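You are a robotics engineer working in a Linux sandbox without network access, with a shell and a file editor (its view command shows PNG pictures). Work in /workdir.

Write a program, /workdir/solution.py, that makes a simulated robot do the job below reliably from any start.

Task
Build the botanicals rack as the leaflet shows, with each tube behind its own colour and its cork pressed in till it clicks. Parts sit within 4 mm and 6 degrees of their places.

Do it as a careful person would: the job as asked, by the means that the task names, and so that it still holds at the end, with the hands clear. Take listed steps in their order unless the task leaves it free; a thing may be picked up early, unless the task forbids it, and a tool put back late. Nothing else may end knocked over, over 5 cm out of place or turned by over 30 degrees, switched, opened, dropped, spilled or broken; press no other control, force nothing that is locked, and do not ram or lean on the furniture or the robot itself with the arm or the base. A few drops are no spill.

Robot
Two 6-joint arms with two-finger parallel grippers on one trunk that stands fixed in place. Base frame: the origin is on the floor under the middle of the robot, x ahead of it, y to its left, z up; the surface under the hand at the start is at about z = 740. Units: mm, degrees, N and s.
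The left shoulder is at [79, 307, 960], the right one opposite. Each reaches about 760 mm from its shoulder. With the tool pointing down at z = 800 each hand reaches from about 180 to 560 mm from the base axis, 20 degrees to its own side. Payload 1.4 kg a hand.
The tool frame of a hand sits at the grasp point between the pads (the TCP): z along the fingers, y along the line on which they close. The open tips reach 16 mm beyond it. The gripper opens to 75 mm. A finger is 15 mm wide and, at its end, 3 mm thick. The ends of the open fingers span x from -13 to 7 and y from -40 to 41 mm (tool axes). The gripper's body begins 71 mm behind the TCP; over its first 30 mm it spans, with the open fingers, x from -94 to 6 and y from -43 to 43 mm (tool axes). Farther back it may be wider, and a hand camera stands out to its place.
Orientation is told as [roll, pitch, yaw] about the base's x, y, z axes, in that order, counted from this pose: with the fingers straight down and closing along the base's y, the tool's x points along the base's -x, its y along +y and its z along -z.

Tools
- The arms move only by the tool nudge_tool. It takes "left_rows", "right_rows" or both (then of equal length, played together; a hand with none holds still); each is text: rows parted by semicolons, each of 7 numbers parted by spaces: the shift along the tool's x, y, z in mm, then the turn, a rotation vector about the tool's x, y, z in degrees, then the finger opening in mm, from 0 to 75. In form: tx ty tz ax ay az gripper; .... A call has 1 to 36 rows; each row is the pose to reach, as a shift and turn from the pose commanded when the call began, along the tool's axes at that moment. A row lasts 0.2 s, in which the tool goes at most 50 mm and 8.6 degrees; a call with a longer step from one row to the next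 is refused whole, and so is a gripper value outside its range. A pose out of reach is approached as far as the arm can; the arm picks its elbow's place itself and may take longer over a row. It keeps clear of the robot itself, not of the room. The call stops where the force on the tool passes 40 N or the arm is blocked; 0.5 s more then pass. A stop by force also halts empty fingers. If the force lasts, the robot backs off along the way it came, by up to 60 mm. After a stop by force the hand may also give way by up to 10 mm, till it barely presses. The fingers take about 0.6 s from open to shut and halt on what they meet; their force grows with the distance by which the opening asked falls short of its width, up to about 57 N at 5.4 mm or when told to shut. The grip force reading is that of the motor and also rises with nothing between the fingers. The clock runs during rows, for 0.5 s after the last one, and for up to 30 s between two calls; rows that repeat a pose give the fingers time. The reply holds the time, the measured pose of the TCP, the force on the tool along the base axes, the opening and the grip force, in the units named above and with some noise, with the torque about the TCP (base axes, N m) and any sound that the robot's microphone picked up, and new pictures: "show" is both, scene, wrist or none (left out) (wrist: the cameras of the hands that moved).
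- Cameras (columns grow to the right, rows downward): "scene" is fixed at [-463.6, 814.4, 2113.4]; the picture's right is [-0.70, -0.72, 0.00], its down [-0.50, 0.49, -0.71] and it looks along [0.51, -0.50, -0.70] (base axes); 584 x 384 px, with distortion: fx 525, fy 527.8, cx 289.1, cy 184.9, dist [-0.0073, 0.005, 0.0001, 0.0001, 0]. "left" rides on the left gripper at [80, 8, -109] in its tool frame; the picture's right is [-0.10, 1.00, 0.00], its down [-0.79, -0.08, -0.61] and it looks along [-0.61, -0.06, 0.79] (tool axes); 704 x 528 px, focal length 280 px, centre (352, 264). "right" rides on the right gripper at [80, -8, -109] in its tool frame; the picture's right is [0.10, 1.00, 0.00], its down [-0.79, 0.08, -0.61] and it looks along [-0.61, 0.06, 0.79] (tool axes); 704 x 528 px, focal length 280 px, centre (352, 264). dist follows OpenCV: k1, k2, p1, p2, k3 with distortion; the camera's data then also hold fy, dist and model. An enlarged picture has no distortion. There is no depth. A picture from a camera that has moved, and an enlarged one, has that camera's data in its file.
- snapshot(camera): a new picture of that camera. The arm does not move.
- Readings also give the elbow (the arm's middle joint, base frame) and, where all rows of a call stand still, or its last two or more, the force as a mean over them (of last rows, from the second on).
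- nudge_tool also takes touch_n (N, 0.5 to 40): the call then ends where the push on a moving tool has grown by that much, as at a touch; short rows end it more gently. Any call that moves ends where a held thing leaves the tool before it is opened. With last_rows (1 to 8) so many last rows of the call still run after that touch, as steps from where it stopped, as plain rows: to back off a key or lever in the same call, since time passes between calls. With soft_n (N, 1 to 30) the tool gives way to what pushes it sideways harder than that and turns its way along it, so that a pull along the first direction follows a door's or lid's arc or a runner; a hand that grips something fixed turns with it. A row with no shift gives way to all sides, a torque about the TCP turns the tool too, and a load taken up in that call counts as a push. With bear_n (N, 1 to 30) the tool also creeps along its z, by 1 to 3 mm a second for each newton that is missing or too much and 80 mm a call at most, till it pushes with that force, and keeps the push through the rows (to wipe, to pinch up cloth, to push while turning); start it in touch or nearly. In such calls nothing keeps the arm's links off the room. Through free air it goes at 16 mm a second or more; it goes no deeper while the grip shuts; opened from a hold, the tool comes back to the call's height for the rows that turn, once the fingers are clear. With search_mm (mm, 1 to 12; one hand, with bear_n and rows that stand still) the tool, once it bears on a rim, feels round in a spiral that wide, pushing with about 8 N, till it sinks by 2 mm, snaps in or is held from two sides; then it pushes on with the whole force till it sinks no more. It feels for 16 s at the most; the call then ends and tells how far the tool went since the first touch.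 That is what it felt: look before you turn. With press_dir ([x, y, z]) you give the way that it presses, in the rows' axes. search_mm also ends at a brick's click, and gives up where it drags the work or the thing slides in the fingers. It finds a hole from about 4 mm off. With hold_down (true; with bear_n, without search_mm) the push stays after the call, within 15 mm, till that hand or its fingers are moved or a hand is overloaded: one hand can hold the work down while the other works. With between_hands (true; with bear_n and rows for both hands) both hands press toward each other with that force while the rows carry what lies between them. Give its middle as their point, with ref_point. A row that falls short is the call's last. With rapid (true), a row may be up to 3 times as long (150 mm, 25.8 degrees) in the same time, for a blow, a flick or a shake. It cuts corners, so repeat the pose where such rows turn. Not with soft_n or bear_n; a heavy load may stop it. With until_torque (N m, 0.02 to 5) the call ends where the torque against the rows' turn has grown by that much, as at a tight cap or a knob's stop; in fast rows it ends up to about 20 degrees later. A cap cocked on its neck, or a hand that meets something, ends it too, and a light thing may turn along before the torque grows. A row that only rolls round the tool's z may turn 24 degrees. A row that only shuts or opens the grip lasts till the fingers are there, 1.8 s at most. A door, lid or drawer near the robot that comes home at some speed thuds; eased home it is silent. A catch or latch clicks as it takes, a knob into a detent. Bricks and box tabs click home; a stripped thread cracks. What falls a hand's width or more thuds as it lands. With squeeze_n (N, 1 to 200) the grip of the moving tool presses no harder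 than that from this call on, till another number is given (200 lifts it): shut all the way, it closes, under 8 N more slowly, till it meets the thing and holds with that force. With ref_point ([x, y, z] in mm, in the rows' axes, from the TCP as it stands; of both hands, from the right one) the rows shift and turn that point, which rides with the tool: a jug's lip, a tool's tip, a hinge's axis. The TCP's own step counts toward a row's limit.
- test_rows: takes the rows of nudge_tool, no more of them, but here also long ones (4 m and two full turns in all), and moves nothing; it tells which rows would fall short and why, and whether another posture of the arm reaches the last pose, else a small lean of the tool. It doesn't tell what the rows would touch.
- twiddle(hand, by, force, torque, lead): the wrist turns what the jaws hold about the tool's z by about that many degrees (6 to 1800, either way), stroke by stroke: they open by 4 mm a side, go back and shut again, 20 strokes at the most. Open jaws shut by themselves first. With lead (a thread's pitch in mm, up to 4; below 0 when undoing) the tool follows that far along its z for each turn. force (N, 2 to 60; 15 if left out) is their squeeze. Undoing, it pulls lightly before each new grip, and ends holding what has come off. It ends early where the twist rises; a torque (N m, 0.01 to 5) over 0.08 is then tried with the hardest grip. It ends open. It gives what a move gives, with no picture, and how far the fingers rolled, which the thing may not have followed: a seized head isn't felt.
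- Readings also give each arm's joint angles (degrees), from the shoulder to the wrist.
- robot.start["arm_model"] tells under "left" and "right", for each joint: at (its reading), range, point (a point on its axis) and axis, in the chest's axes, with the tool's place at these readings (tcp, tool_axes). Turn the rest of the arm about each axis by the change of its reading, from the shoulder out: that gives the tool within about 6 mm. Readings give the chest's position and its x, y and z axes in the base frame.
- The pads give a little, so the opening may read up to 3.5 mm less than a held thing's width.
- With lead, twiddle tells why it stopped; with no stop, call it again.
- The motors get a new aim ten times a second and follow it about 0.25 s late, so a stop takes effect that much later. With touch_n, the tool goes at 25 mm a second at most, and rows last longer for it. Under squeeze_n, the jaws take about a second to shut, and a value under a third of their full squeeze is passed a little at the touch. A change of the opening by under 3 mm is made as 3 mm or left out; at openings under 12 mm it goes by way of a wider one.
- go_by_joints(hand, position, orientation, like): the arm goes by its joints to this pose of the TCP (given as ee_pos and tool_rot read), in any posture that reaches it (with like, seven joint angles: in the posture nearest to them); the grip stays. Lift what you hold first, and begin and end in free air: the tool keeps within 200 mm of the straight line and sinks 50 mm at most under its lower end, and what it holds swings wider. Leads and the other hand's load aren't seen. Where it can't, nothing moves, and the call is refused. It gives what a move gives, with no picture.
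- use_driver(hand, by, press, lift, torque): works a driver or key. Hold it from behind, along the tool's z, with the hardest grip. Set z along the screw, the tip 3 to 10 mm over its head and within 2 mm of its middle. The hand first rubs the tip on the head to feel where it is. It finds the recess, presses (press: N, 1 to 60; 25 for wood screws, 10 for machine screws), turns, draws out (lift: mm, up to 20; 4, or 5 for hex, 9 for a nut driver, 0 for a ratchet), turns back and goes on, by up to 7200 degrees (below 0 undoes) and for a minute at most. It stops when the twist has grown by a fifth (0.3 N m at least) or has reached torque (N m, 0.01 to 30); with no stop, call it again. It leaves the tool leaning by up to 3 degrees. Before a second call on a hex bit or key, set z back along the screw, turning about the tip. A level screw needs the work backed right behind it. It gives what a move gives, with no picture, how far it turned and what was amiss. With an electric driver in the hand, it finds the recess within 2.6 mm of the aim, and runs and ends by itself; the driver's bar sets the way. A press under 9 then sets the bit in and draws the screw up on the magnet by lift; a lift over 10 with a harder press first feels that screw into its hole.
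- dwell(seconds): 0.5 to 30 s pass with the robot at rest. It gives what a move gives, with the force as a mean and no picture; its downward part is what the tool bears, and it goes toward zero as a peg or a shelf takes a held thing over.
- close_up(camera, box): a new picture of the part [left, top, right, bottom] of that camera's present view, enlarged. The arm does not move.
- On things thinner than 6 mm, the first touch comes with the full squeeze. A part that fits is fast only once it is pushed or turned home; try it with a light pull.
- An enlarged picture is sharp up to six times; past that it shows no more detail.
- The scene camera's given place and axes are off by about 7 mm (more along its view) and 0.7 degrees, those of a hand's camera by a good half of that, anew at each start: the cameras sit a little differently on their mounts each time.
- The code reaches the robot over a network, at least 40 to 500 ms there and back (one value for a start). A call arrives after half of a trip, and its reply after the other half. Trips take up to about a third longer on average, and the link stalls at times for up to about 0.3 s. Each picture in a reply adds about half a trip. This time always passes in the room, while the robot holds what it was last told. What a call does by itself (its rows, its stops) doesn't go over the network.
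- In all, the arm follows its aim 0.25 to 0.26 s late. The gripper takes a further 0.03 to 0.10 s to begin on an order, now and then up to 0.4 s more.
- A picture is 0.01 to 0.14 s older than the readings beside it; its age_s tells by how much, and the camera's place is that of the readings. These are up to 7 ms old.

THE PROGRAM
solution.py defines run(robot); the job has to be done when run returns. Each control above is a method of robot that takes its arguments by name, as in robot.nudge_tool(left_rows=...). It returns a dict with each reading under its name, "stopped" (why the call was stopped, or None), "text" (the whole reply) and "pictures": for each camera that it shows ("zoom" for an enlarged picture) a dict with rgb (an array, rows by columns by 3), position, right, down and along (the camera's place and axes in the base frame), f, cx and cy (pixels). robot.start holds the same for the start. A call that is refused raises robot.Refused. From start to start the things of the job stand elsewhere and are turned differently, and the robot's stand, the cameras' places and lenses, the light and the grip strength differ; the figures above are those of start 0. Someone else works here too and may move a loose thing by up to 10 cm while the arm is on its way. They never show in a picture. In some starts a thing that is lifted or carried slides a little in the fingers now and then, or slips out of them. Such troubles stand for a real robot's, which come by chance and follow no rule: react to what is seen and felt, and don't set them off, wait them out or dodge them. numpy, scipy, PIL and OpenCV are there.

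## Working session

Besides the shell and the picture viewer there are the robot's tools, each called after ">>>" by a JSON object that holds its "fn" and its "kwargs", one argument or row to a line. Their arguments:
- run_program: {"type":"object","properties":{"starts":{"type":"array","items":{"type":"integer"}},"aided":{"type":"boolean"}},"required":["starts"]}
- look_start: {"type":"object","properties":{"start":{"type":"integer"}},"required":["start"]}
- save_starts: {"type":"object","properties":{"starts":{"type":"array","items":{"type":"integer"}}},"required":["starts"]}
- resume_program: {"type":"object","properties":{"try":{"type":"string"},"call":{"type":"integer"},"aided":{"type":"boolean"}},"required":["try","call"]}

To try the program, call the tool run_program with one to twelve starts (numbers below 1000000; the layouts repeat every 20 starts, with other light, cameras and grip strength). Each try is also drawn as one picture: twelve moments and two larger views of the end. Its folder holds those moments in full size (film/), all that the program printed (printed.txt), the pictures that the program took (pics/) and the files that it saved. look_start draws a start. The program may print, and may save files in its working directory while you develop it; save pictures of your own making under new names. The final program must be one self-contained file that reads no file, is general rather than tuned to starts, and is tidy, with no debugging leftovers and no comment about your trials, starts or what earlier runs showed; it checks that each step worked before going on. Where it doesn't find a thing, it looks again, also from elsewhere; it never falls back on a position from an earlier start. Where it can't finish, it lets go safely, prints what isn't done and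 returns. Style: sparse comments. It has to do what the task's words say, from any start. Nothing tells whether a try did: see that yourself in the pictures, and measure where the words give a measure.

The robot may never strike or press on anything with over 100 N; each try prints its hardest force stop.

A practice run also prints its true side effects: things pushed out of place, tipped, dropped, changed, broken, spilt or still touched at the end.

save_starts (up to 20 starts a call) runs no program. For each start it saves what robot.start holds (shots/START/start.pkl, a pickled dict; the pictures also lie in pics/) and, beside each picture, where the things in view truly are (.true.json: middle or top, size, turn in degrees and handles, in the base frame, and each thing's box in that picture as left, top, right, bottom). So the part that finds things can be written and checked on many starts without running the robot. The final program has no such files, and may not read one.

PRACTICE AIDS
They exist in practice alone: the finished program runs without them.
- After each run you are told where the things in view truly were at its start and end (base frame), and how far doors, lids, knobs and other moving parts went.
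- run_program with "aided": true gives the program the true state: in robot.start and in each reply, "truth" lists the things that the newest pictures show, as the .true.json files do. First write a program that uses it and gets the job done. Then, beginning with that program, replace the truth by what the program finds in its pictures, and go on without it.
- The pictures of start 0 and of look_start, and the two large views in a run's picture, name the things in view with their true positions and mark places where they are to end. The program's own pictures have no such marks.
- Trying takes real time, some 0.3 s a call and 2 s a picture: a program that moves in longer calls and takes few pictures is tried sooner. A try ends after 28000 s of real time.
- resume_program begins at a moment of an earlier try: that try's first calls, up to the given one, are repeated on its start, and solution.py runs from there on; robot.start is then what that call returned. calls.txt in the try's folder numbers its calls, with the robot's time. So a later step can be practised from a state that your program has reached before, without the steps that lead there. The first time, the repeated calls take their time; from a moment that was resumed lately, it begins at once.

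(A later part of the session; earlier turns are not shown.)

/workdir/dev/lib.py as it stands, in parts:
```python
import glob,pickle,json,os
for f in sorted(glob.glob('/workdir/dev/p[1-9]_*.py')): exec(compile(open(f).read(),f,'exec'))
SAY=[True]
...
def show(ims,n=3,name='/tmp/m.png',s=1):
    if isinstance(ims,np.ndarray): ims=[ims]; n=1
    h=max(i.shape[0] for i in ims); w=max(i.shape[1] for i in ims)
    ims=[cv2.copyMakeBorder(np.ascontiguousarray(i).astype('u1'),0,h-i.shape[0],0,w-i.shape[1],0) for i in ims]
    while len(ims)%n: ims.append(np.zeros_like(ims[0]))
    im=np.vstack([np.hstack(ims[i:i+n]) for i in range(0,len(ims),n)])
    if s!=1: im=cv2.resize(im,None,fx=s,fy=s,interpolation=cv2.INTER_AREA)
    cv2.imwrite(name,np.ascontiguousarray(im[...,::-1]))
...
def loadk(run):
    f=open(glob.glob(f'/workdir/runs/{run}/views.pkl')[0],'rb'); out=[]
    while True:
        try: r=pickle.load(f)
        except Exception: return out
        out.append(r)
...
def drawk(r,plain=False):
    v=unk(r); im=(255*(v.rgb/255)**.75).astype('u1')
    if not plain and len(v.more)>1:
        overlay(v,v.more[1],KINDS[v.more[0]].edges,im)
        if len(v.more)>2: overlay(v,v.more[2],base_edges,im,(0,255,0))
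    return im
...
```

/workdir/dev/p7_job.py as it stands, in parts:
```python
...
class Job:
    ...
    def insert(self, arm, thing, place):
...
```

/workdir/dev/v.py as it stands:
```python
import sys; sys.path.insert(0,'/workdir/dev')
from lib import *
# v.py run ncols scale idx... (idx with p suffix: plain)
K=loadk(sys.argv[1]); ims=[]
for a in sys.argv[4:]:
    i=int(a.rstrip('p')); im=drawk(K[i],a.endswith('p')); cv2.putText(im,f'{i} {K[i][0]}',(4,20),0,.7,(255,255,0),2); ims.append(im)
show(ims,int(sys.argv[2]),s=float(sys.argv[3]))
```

```bash
cd /workdir; for s in 102 103 104 105 106 107 108 109 110 111 112 113; do echo "$s $(grep '^CK' runs/025_start$s/log.txt | tail -1 | cut -d' ' -f2,5,7): $(awk '/GRIPPED/{g=$5} /SLIP/{printf "%s%s %s %s z%d; ",$2,$3,$4,$5,$7} /OPEN|TROUBLE/{} ' runs/025_start$s/log.txt | sed 's/cork[^;]*z8[67][0-9]; //g' | cut -c1-330)"; done
```

```text
102 798 1499.20 40.89: side[-6.0 20.7 -1.8] z849; side[-2.9 19.9 -2.5] z811; side[-5.8 22.6 -2.1] z806; side[-3.8 19.9 -0.2] z796; rail[-4.0 20.6 -1.7] z868; green[16.5 14.0 -2.2] z936; green[13.2 15.6 3.8] z903; yellow[8.9 19.3 -2.6] z968; yellow[16.1 14.1 -2.2] z959; yellow[11.8 15.8 -4.3] z821; yellow[14.4 16.0 -1.9] z814; pink[13.4 10.8 -2.7] z955
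103 669 1192.50 37.80: side[7.5 12.1 -3.5] z832; rail[-4.2 -9.6 -0.2] z869; green[10.1 3.8 -0.3] z937; yellow[7.9 6.9 -0.4] z959; pink[5.2 9.0 -0.5] z966; pink[8.9 7.3 -1.0] z936; brown[8.5 6.0 -1.0] z956; blue[2.2 9.3 -1.5] z965; blue[7.3 8.3 -1.4] z956; blue[5.9 10.7 -2.0] z813; cork[5.3 7.2 0.1] z943; cork[8.3 2.7 0.1] z921; cork[7.9 6.7 -5.9] z921
104 270 467.00 20.48: side[4.1 -1.0 0.8] z847; side[-0.7 5.8 -0.7] z791; side[-0.7 -8.5 0.2] z849; rail[84.3 3.3 0.4] z895; rail[85.7 -5.4 -0.2] z890; rail[87.5 -6.0 3.5] z876; rail[87.0 -7.6 3.8] z840; rail[2.4 -6.8 -86.5] z838; rail[-5.8 -6.4 -82.2] z834; 
105 286 478.30 21.48: side[-8.4 3.5 1.1] z819; side[-1.3 8.2 -1.8] z844; 
106 262 415.80 17.90: side[-9.5 10.1 -0.8] z849; side[-9.6 7.5 -1.3] z848; rail[9.0 -7.1 0.3] z873; 
107 791 1418.80 38.16: blue[2.0 2.1 -0.7] z934; brown[0.8 4.2 2.2] z935; pink[4.6 3.4 -0.6] z957; pink[2.0 2.2 -1.2] z814; yellow[-0.3 4.8 -0.3] z959; green[-0.0 6.4 -0.9] z967; cork[-4.6 1.6 2.2] z922; cork[-4.6 1.5 1.5] z925; cork[-1.4 1.2 1.1] z901; cork[3.6 2.2 -1.4] z983; cork[-4.7 1.4 1.2] z924; cork[-0.9 1.3 1.6] z901; cork[-4.7 2.0 1.6] z901; 
108 980 1754.10 50.80: side[1.7 4.8 -1.3] z816; side[-6.1 -0.2 -0.3] z820; side[-2.5 4.6 -0.6] z845; side[-0.6 7.2 1.9] z794; blue[4.7 7.8 3.9] z937; blue[2.3 2.8 2.6] z810; brown[5.9 5.5 -1.4] z956; brown[2.6 4.8 -1.9] z914; pink[2.1 7.7 -2.1] z969; yellow[4.1 6.1 -1.0] z956; green[0.2 6.5 -1.9] z889; green[4.6 6.9 -1.4] z957; cork[0.8 4.6 -1.6] z923
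109 635 1086.50 31.11: side[-1.7 9.7 -0.9] z844; side[0.0 12.5 0.6] z805; side[-2.6 10.5 -1.3] z847; rail[2.9 -8.3 -1.5] z883; green[9.5 7.6 -2.3] z936; green[-5.1 7.5 12.6] z951; green[8.2 6.3 13.3] z960; green[-4.7 7.7 12.0] z951; green[8.2 0.6 13.6] z836; green[-2.2 10.8 -2.4] z932; green[-5.1 12.7 -1.2] z826; green[-1.7 12.4 -2.4] z815; yellow[1.6
110 229 390.20 16.41: side[-2.0 16.3 -2.3] z845; side[2.5 19.4 -1.7] z806; side[-3.3 18.8 -1.8] z806; side[2.8 18.9 -2.2] z806; side[-3.0 19.3 -1.7] z806; side[1.1 19.2 -1.9] z806; side[-3.1 19.1 -3.1] z806; side[2.5 19.1 -2.2] z806; side[-1.7 18.8 -2.4] z805; side[-11.5 15.9 -2.0] z980; side[0.0 18.2 -3.5] z845; side[-4.1 18.5 -2.7] z807; side[1.4 1
111 607 942.40 32.68: side[0.2 3.4 0.6] z1004; side[4.0 -0.8 -3.4] z929; side[2.2 -1.8 -0.6] z816; side[1.9 -2.4 -4.4] z920; side[0.2 1.5 -3.5] z1002; side[3.4 -2.2 -5.7] z941; side[0.4 -0.9 -2.0] z792; rail[-1.5 -0.5 -1.5] z882; brown[2.3 -1.8 -1.5] z837; pink[4.8 1.0 -1.6] z956; pink[1.7 -0.3 -2.2] z905; yellow[2.2 5.8 -0.3] z983; yellow[4.3 3.5 -3
112 748 1246.00 44.40: side[0.6 -15.7 2.6] z800; side[15.2 -3.1 -1.5] z819; side[0.6 -14.3 1.3] z846; rail[-2.2 13.4 -1.0] z870; blue[-6.9 -9.7 -1.9] z938; blue[-10.5 -11.5 3.5] z907; pink[-5.8 -9.5 -1.5] z956; pink[-9.2 -10.9 -1.5] z837; yellow[-6.0 -8.1 -1.6] z956; yellow[-9.0 -9.2 -2.2] z907; green[-7.2 -8.4 -1.0] z963; green[-11.4 -7.6 -0.5] z902;
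113 689 1101.80 39.64: side[4.4 0.3 -0.5] z820; side[-0.5 -5.6 0.2] z845; green[-3.4 -4.6 -1.0] z826; green[1.0 -3.2 -0.9] z821; green[-2.0 -9.7 -3.1] z815; yellow[-2.2 -4.5 -0.7] z826; pink[-2.0 -4.3 -1.6] z872; pink[0.5 -1.6 -0.4] z813; blue[-2.5 -3.7 -1.2] z902; cork[2.7 -3.9 -0.2] z922; cork[5.0 -3.7 -0.4] z910; cork[3.9 -2.7 -1.8] z888; white[2.8
```

```bash
cd /workdir; cat > dev/e.sh <<'E'
#!/bin/bash
# e.sh run 'from' nth count : events without calls
awk -v p="$2" -v n="${3:-1}" '$0~p{c++} c>=n' /workdir/runs/$1/log.txt | grep -v '^ #\|settle\|TRUE\|SLIP\|GRIPPED\|travel\|  rack\|mounted\|check\|find' | head -${4:-40} | sed 's/-0\.0\b/0/g; s/\b0\.0\b/0/g; s/^ *//; s/^creep/c/; s/^feel/F/' | cut -c1-${5:-75} | tr '\n' '|' ; echo
E
chmod +x dev/e.sh; dev/e.sh 025_start110 'PLAN' 1 50 62; python3 dev/v.py 025_start110 3 0.6 4 5 10
```

```text
PLAN side right 40 20.31|@0 stand|stand side 0.89 90 [-0.2 0.2 1.4 0.2 -1.8 -1.7]|@1 close|close side 0.74 204 [0.3 -0.2 -1.0 0.1 0.5 0.1]|grasp miss [-0.1 0.2 0.6] 13.10|held 0.84 63 1 [-0.7 -0.1 -0.1 -0.1 -2.1 1.7]|@2 held|at 36 [-1.7 0.2 -0.2 -4.3 -3.5 47.4]|held 0.90 126 2 [-0.9 -0.2 -0.1 0 -2.7 1.8]|@3 held|at 20 [-0.2 0.4 -0.1 -1.4 -0.9 34.7]|held 0.94 189 3 [-0.9 -0.2 -0.1 0 -2.6 1.8]|@4 held|at 9 [0.2 0.3 0 -1.0 0.5 22.5]|c [-1.0 0.5 22.5] [1.5 -0.5 -0.9] 0.23 [0.2 0.3 0]|c [0.1 0 19.1] [1.3 -0.4 -0.4] -0.07 [0.1 0.2 -0.1]|c [0.1 -0.8 15.6] [2.7 0.4 0] 0.01 [-0.1 0.2 -0.1]|c [0.3 -0.1 12.9] [2.1 0.3 -0.3] 0.25 [0 0.1 -0.2]|c [-0.3 0.4 9.8] [1.9 -0.1 -0.2] -0.14 [0.1 0.2 -0.1]|c [0 0.7 8.5] [2.0 -0.6 -1.9] 1.24 [0.2 0.2 -0.2]|c [-0.6 2.5 7.8] [2.2 -2.3 -4.2] 2.29 [0.7 0.3 -0.1]|c [-0.5 4.4 7.4] [2.2 -4.8 -6.9] 3.10 [1.2 0.3 -0.1]|@5 blocked|F [0 -4.0] 1.50 [-0.3 3.6 6.8]|F [0 -4.0] 1.89 [-0.7 3.3 6.4]|F [0 -4.0] 2.35 [-1.3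 2.9 6.4]|F [0 -4.0] 2.77 [-1.3 2.7 6.4]|F [0 -4.0] 3.27 [-1.5 2.0 5.9]|F [0 -4.0] 3.53 [-1.3 1.9 5.9]|F [0 0] 4.06 [1.0 1.1 5.9]|F [0 0] 3.70 [-4.6 0.9 6.4]|F [0 0] 2.35 [2.3 1.8 6.5]|F [0 0] 0.70 [-1.1 1.9 6.8]|F [0 0] 0.70 [-1.0 1.8 6.8]|F [0 0] 1.20 [-0.4 1.9 6.7]|F [1.6 0] 1.71 [0.4 1.8 6.5]|F [1.6 0] 1.97 [0.5 1.6 6.4]|F [1.6 0] 2.45 [0.8 1.4 6.3]|F [1.6 0] 2.89 [0.5 1.2 6.1]|F [1.6 0] 3.50 [1.4 1.0 5.7]|F [1.6 0] 3.71 [0.8 0.9 5.6]|F [-1.6 0] 4.23 [-4.1 1.7 6.9]|F [-1.6 0] 2.65 [2.1 1.2 6.5]|F [-1.6 0] 0.70 [-1.4 1.5 6.8]|F [-1.6 0] 0.70 [-1.1 1.4 6.8]|F [-1.6 0] 1.23 [-1.9 1.2 6.6]|F [-1.6 0] 1.62 [-1.8 1.0 6.7]|F [3.2 0] 2.09 [1.2 1.0 6.8]|F [3.2 0] 1.24 [1.0 1.1 7.0]|
```

View /tmp/m.png

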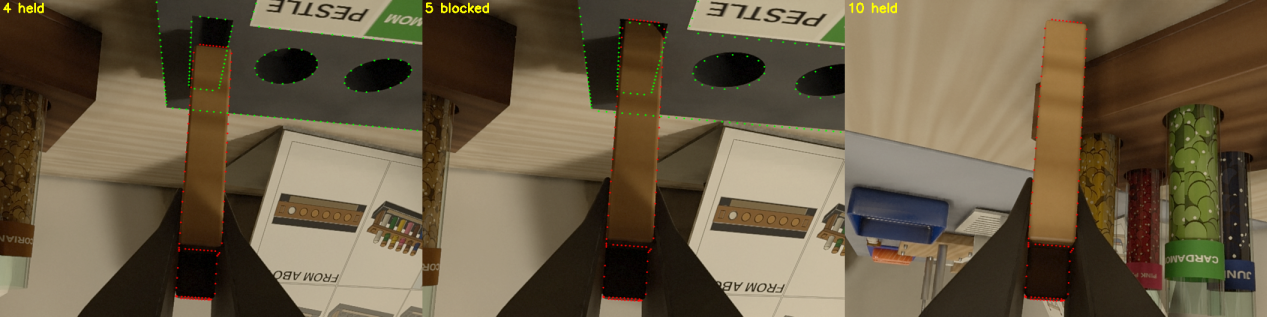

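```bash
cd /workdir; for s in 102 103 104 105 106 107 108 109 110 111 112 113; do echo "$s $(awk '/PLAN/{nm=substr($2,1,3) substr($3,1,1) $4} /creep/{z=$4} /blocked/{n=0; zz=z} /feel/{n++} /CAUGHT/{printf "%s@%d:%d ",nm,zz,n} /does not go in/{printf "%s@%d:%dX ",nm,zz,n}' runs/025_start$s/log.txt)"; done; for s in 102 103 107 109; do grep -n -B2 'TROUBLE.*its place' runs/025_start$s/log.txt | grep -v 'TROUBLE\|^--' | tr '\n' ' '; echo; done
```

```text
102 sidl20@8:5 sidl10@8:4 grer40@8:2 yelr35@15:1 pinr25@15:2 bror20@15:1 bror20@8:1 blur15@14:2 corl20@10:1 corl20@24:93X corl20@23:96X 
103 sidr10@7:5 sidl0@7:2 blur15@16:1 corr10@8:66 
104 sidl10@8:2 sidr10@7:3 rair0@10:3 
105 sidl10@8:3 sidr10@12:5 
106 sidl30@7:6 sidl20@6:1 
107 sidr10@16:3 sidl0@10:4 blur20@14:1 corl25@19:90X corl25@23:97X corl25@21:99X 
108 sidl10@8:2 sidr10@8:5 bror30@12:1 corr30@10:92X corr40@10:73X 
109 sidr50@7:6 sidl10@8:4 grer45@8:4X grer45@8:4X grel40@16:12 blur20@14:1 
110 sidr40@7:36X sidr40@7:25X 
111 sidr40@6:25X sidr40@8:25X sidl10@7:4 sidr10@9:3 
112 sidl10@7:3 sidr10@13:2 grer20@83:24 grer20@8:20 
113 sidl10@12:3 grer40@15:1 yelr35@14:1 
1528-SEATED cork 0.33 0.19 90 [0.4 -0.6 0.0 -1.2 -0.3 -0.0] 1529-  @73 seated 
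1501-SEATED cork 0.38 0.51 100 [-1.0 -1.7 0.0 -0.5 0.1 11.1] 1502-  @68 seated 1776-SEATED cork 0.33 0.59 104 [0.2 -1.2 0.0 -0.3 0.4 10.7] 1777-  @78 seated 
1286-SEATED cork 0.36 0.16 90 [-1.1 -0.6 -0.0 -1.2 0.3 -0.1] 1287-  @61 seated 
1438-SEATED brown 0.38 0.42 0.39 154 [-0.1 0.2 0.0 0.1 0.0 0.1] 1439-  @58 seated 
```

```bash
cd /workdir; cat > dev/w.py <<'E'
import sys; sys.path.insert(0,'/workdir/dev')
from lib import *
# w.py ncols scale run:idx[p] ...
ims=[]
for a in sys.argv[3:]:
    run,i=a.split(':'); r=loadk('*'+run if '_' in run else run)[int(i.rstrip('p'))]; im=drawk(r,i.endswith('p'))
    cv2.putText(im,f'{run[-3:]}:{i} {r[0]}',(4,24),0,.8,(255,255,0),2); ims.append(im)
show(ims,int(sys.argv[1]),s=float(sys.argv[2]))
E
grep -n 'blocked' runs/025_start108/log.txt runs/025_start107/log.txt runs/025_start112/log.txt| cut -d: -f3 | tr -d '\n'; echo; grep -B3 'TROUBLE the blue is not betw' runs/025_start105/log.txt runs/025_start106/log.txt | grep '@' | cut -d- -f2 | tr -d '\n';  python3 dev/w.py 3 0.62 025_start102:73 025_start103:68 025_start103:78 025_start107:61 025_start109:58 025_start105:26
```

```text
  @5 blocked  @16 blocked  @41 blocked  @69 blocked  @79 blocked  @5 blocked  @12 blocked  @26 blocked  @67 blocked  @71 blocked  @79 blocked  @5 blocked  @16 blocked  @60 blocked  @61 blocked
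  @26 close  @29 close  @32 close  @35 close  @22 close  @25 close  @28 close  @31 close
```

View /tmp/m.png

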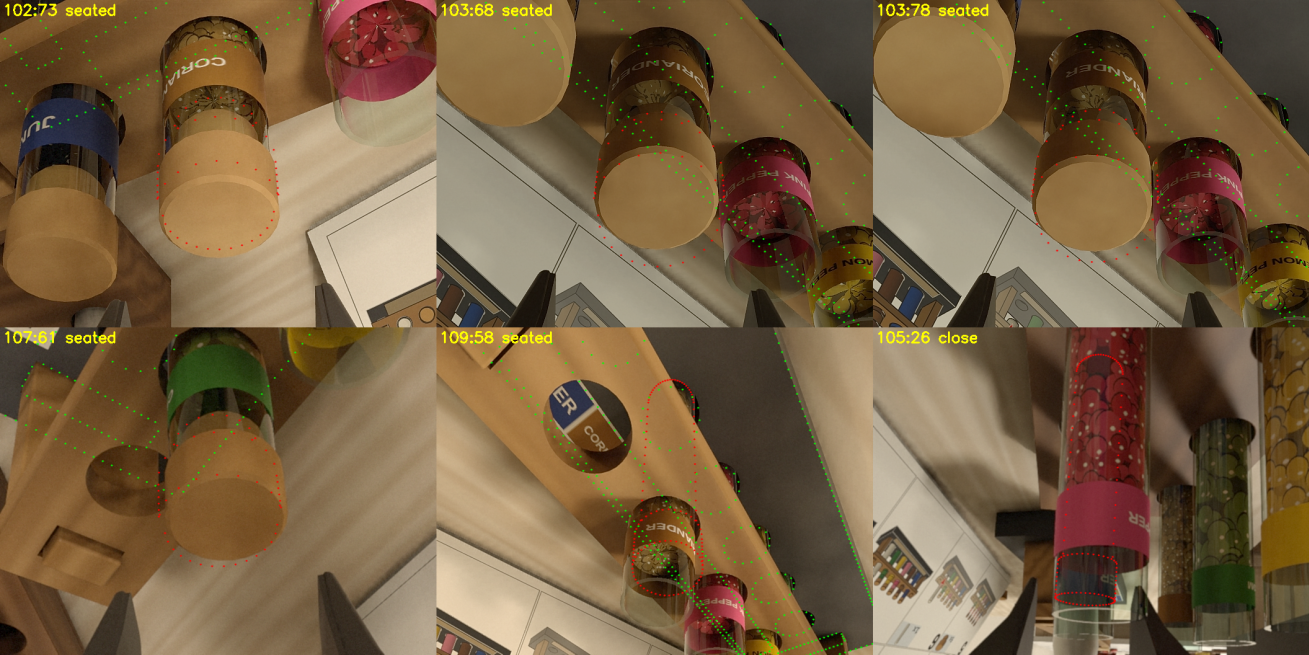

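```bash
cd /workdir; dev/e.sh 025_start108 'PLAN cork right 30' 1 34 56 | sed 's/@[0-9]* [a-z]*|//g'; grep -n '@.*blocked' runs/025_start109/log.txt | tr -d '\n'; dev/e.sh 025_start109 'PLAN green' 1 50 50 | sed 's/@[0-9]* [a-z]*|//g' | cut -c1-1700; grep '@' runs/025_start104/log.txt | sed -n '15,24p' | tr -d '\n'; python3 dev/w.py 3 0.62 025_start108:69 025_start108:79 025_start112:60 025_start109:24 025_start109:25 025_start104:15
```

```text
PLAN cork right 30 17.17|stand cork 0.89 55 [0 -0.1 -0.3 1.0 2.1 -2.4]|close cork 0.76 118 [-0.2 0.2 0 -0.2 -0.4 1.0]|grasp miss [0.4 0 0.6] 26.00|held 0.59 37 1 [-0.2 0.1 0 -0.3 -0.2 -0.7]|at 36 [-0.3 0.4 0.4 -1.7 0.9 45.9]|held 0.78 77 2 [-1.6 0 0 -0.4 0.2 -0.8]|at 20 [-1.9 -0.1 0 -0.1 4.6 33.7]|held 0.77 116 3 [-1.6 0 0 -0.4 0.1 -0.8]|at 9 [-0.4 0 0 0.7 0.5 18.8]|c [0.7 0.5 16.8] [-0.6 0.2 1.9] -0.63 [-0.4 0 0]|c [0.4 0.1 14.7] [-0.8 0.3 1.0] -0.26 [-0.3 0.1 0]|c [0.6 0.8 13.2] [-1.0 -0.3 -0.5] 0.20 [0 0 -0.2]|c [0.5 0.1 11.0] [-1.3 -0.1 -1.3] 0.63 [0 0 -0.1]|c [-0.7 1.1 10.0] [-0.4 -1.1 -3.3] 1.22 [0.4 0.1 0]|c [-0.9 3.1 10.3] [0.1 -3.7 -6.5] 2.13 [0.8 0.1 0]|c [-0.8 4.5 10.3] [0.2 -6.9 -9.5] 2.69 [1.5 0.1 0]|F [0 0] 1.50 [0.3 -0.1 9.5]|F [-0.8 -0.8] 0.70 [-1.8 0.3 9.8]|F [-0.8 -0.8] 0.70 [-0.2 -0.5 10.0]|F [-0.8 -0.8] 0.70 [-1.7 -0.4 10.2]|F [-0.8 -0.8] 0.70 [0.8 -0.7 10.2]|F [-0.8 -0.8] 0.70 [-2.2 -0.1 9.8]|F [-0.8 -0.8] 0.70 [0.1 -0.5 10.0]|F [1.2 -1.1] 0.70 [1.0 -0.6 10.0]|F [1.2 -1.1] 0.92 [0.9 -2.2 9.7]|F [1.2 -1.1] 0.70 [1.2 0.8 10.2]|F [1.2 -1.1] 0.70 [0.8 -2.0 9.7]|
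178:  @5 blocked298:  @12 blocked938:  @36 blocked1601:  @65 blockedPLAN green right 45 17.23|stand block 1.00 28 [0 0 0.1 0.3 1.3 0]|stand green 0.83 95 [0.1 0 0 0.3 0.5 2.1]|colour [-0.5 -1.0 -1.0 -1.0 0.3 -0.9]|close green 0.82 198 [0.2 -0.1 0 1.0 0.5 -0.8]|grasp miss [-0.1 0.6 0.1] 23.60|held 0.62 128 1 [1.1 -1.0 0 2.0 2.5 -15.5]|at 36 [1.0 -1.1 -0.2 4.0 3.3 107.9]|held 0.64 256 2 [0.5 -0.9 0 1.8 2.0 -15.8]|at 20 [-1.1 -0.2 0 -0.1 -2.2 109.1]|held 0.66 384 3 [1.0 -0.9 0 1.8 3.1 -15.8]|at 9 [0.5 0.2 0.2 0.3 1.4 99.3]|c [0.3 1.4 99.3] [0 0.7 0.7] -0.02 [0.5 0.2 0.2]|c [0.5 -0.2 94.5] [0.3 0.6 2.5] -0.36 [0.2 0.2 0.2|c [0.4 -0.8 92.2] [0 1.3 1.8] -0.12 [0.2 0.2 0.2]|c [0.6 0 90.8] [0.2 1.2 0.2] 0.19 [0.3 0.2 0.1]|c [0.3 1.4 88.9] [0 0.2 -0.9] 0.27 [0.5 0.3 0.2]|c [0.8 0.6 83.9] [-0.4 -0.4 1.1] -0.20 [0.3 0.2 0.|c [0.3 -1.7 78.5] [-0.1 1.0 3.5] -0.51 [0.1 0.3 0.|c [0.5 0.1 73.8] [-0.3 1.0 0.2] 0.18 [0.4 0.3 0.1]|c [0.4 1.8 67.6] [-0.1 -0.2 -1.6] 0.37 [0.7 0.2 0.|c [0.4 1.8 59.7] [-0.4 -1.2 -1.6] 0.21 [0.8 0.2 0.|c [0.5 1.6 50.7] [-0.6 -2.1 -0.6] -0.19 [0.9 0.2 0|c [0.5 0.9 43.2] [-1.0 -2.2 -1.1] -0.14 [1.1 0.2 0|c [-0.3 1.1 37.2] [-0.3 -2.6 -3.1] 0.25 [1.3 0.2 0|c [-0.2 1.1 31.1] [-0.4 -2.9 -5.0] 0.65 [1.5 0.2 0|c [0 1.5 26.2] [-0.8 -3.5 -8.1] 1.37 [1.7 0.2 0.1]|c [0.1 1.9 19.4] [-0.7 -3.7 -9.3] 1.68 [1.8 0.1 0.|c [0.1 1.8 16.8] [-0.9 -3.4 -9.7] 1.86 [1.8 0.1 0.|c [0.2 1.7 13.8] [-0.6 -3.4 -9.7] 1.88 [1.8 0.1 0.|c [0.1 1.6 10.4] [-1.1 -3.4 -9.3] 1.78 [1.7 0.1 0.|c [0.1 1.7 6.8] [-0.4 -3.7 -8.7] 1.57 [1.7 0.1 0.1|c [0.1 1.8 5.0] [-0.4 -3.6 -9.9] 1.97 [1.7 0.1 0.1|c [0 2.0 2.6] [-0.1 -3.6 -10.5] 2.13 [1.8 0.1 0.1]|c [0.1 1.9 -1.3] [-0.9 -3.6 -9.7] 1.95 [1.7 0.1 0.|c [0.1 2.7 -3.1] [-1.2 -4.1 -10.9] 2.20 [1.8 0.1 0|c [0.9 1.6 -8.3] [-1.1 -2.
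  @14 held  @15 held  @16 blocked  @17 seated  @18 stand  @19 close  @20 held  @21 held  @22 held  @23 blocked
```

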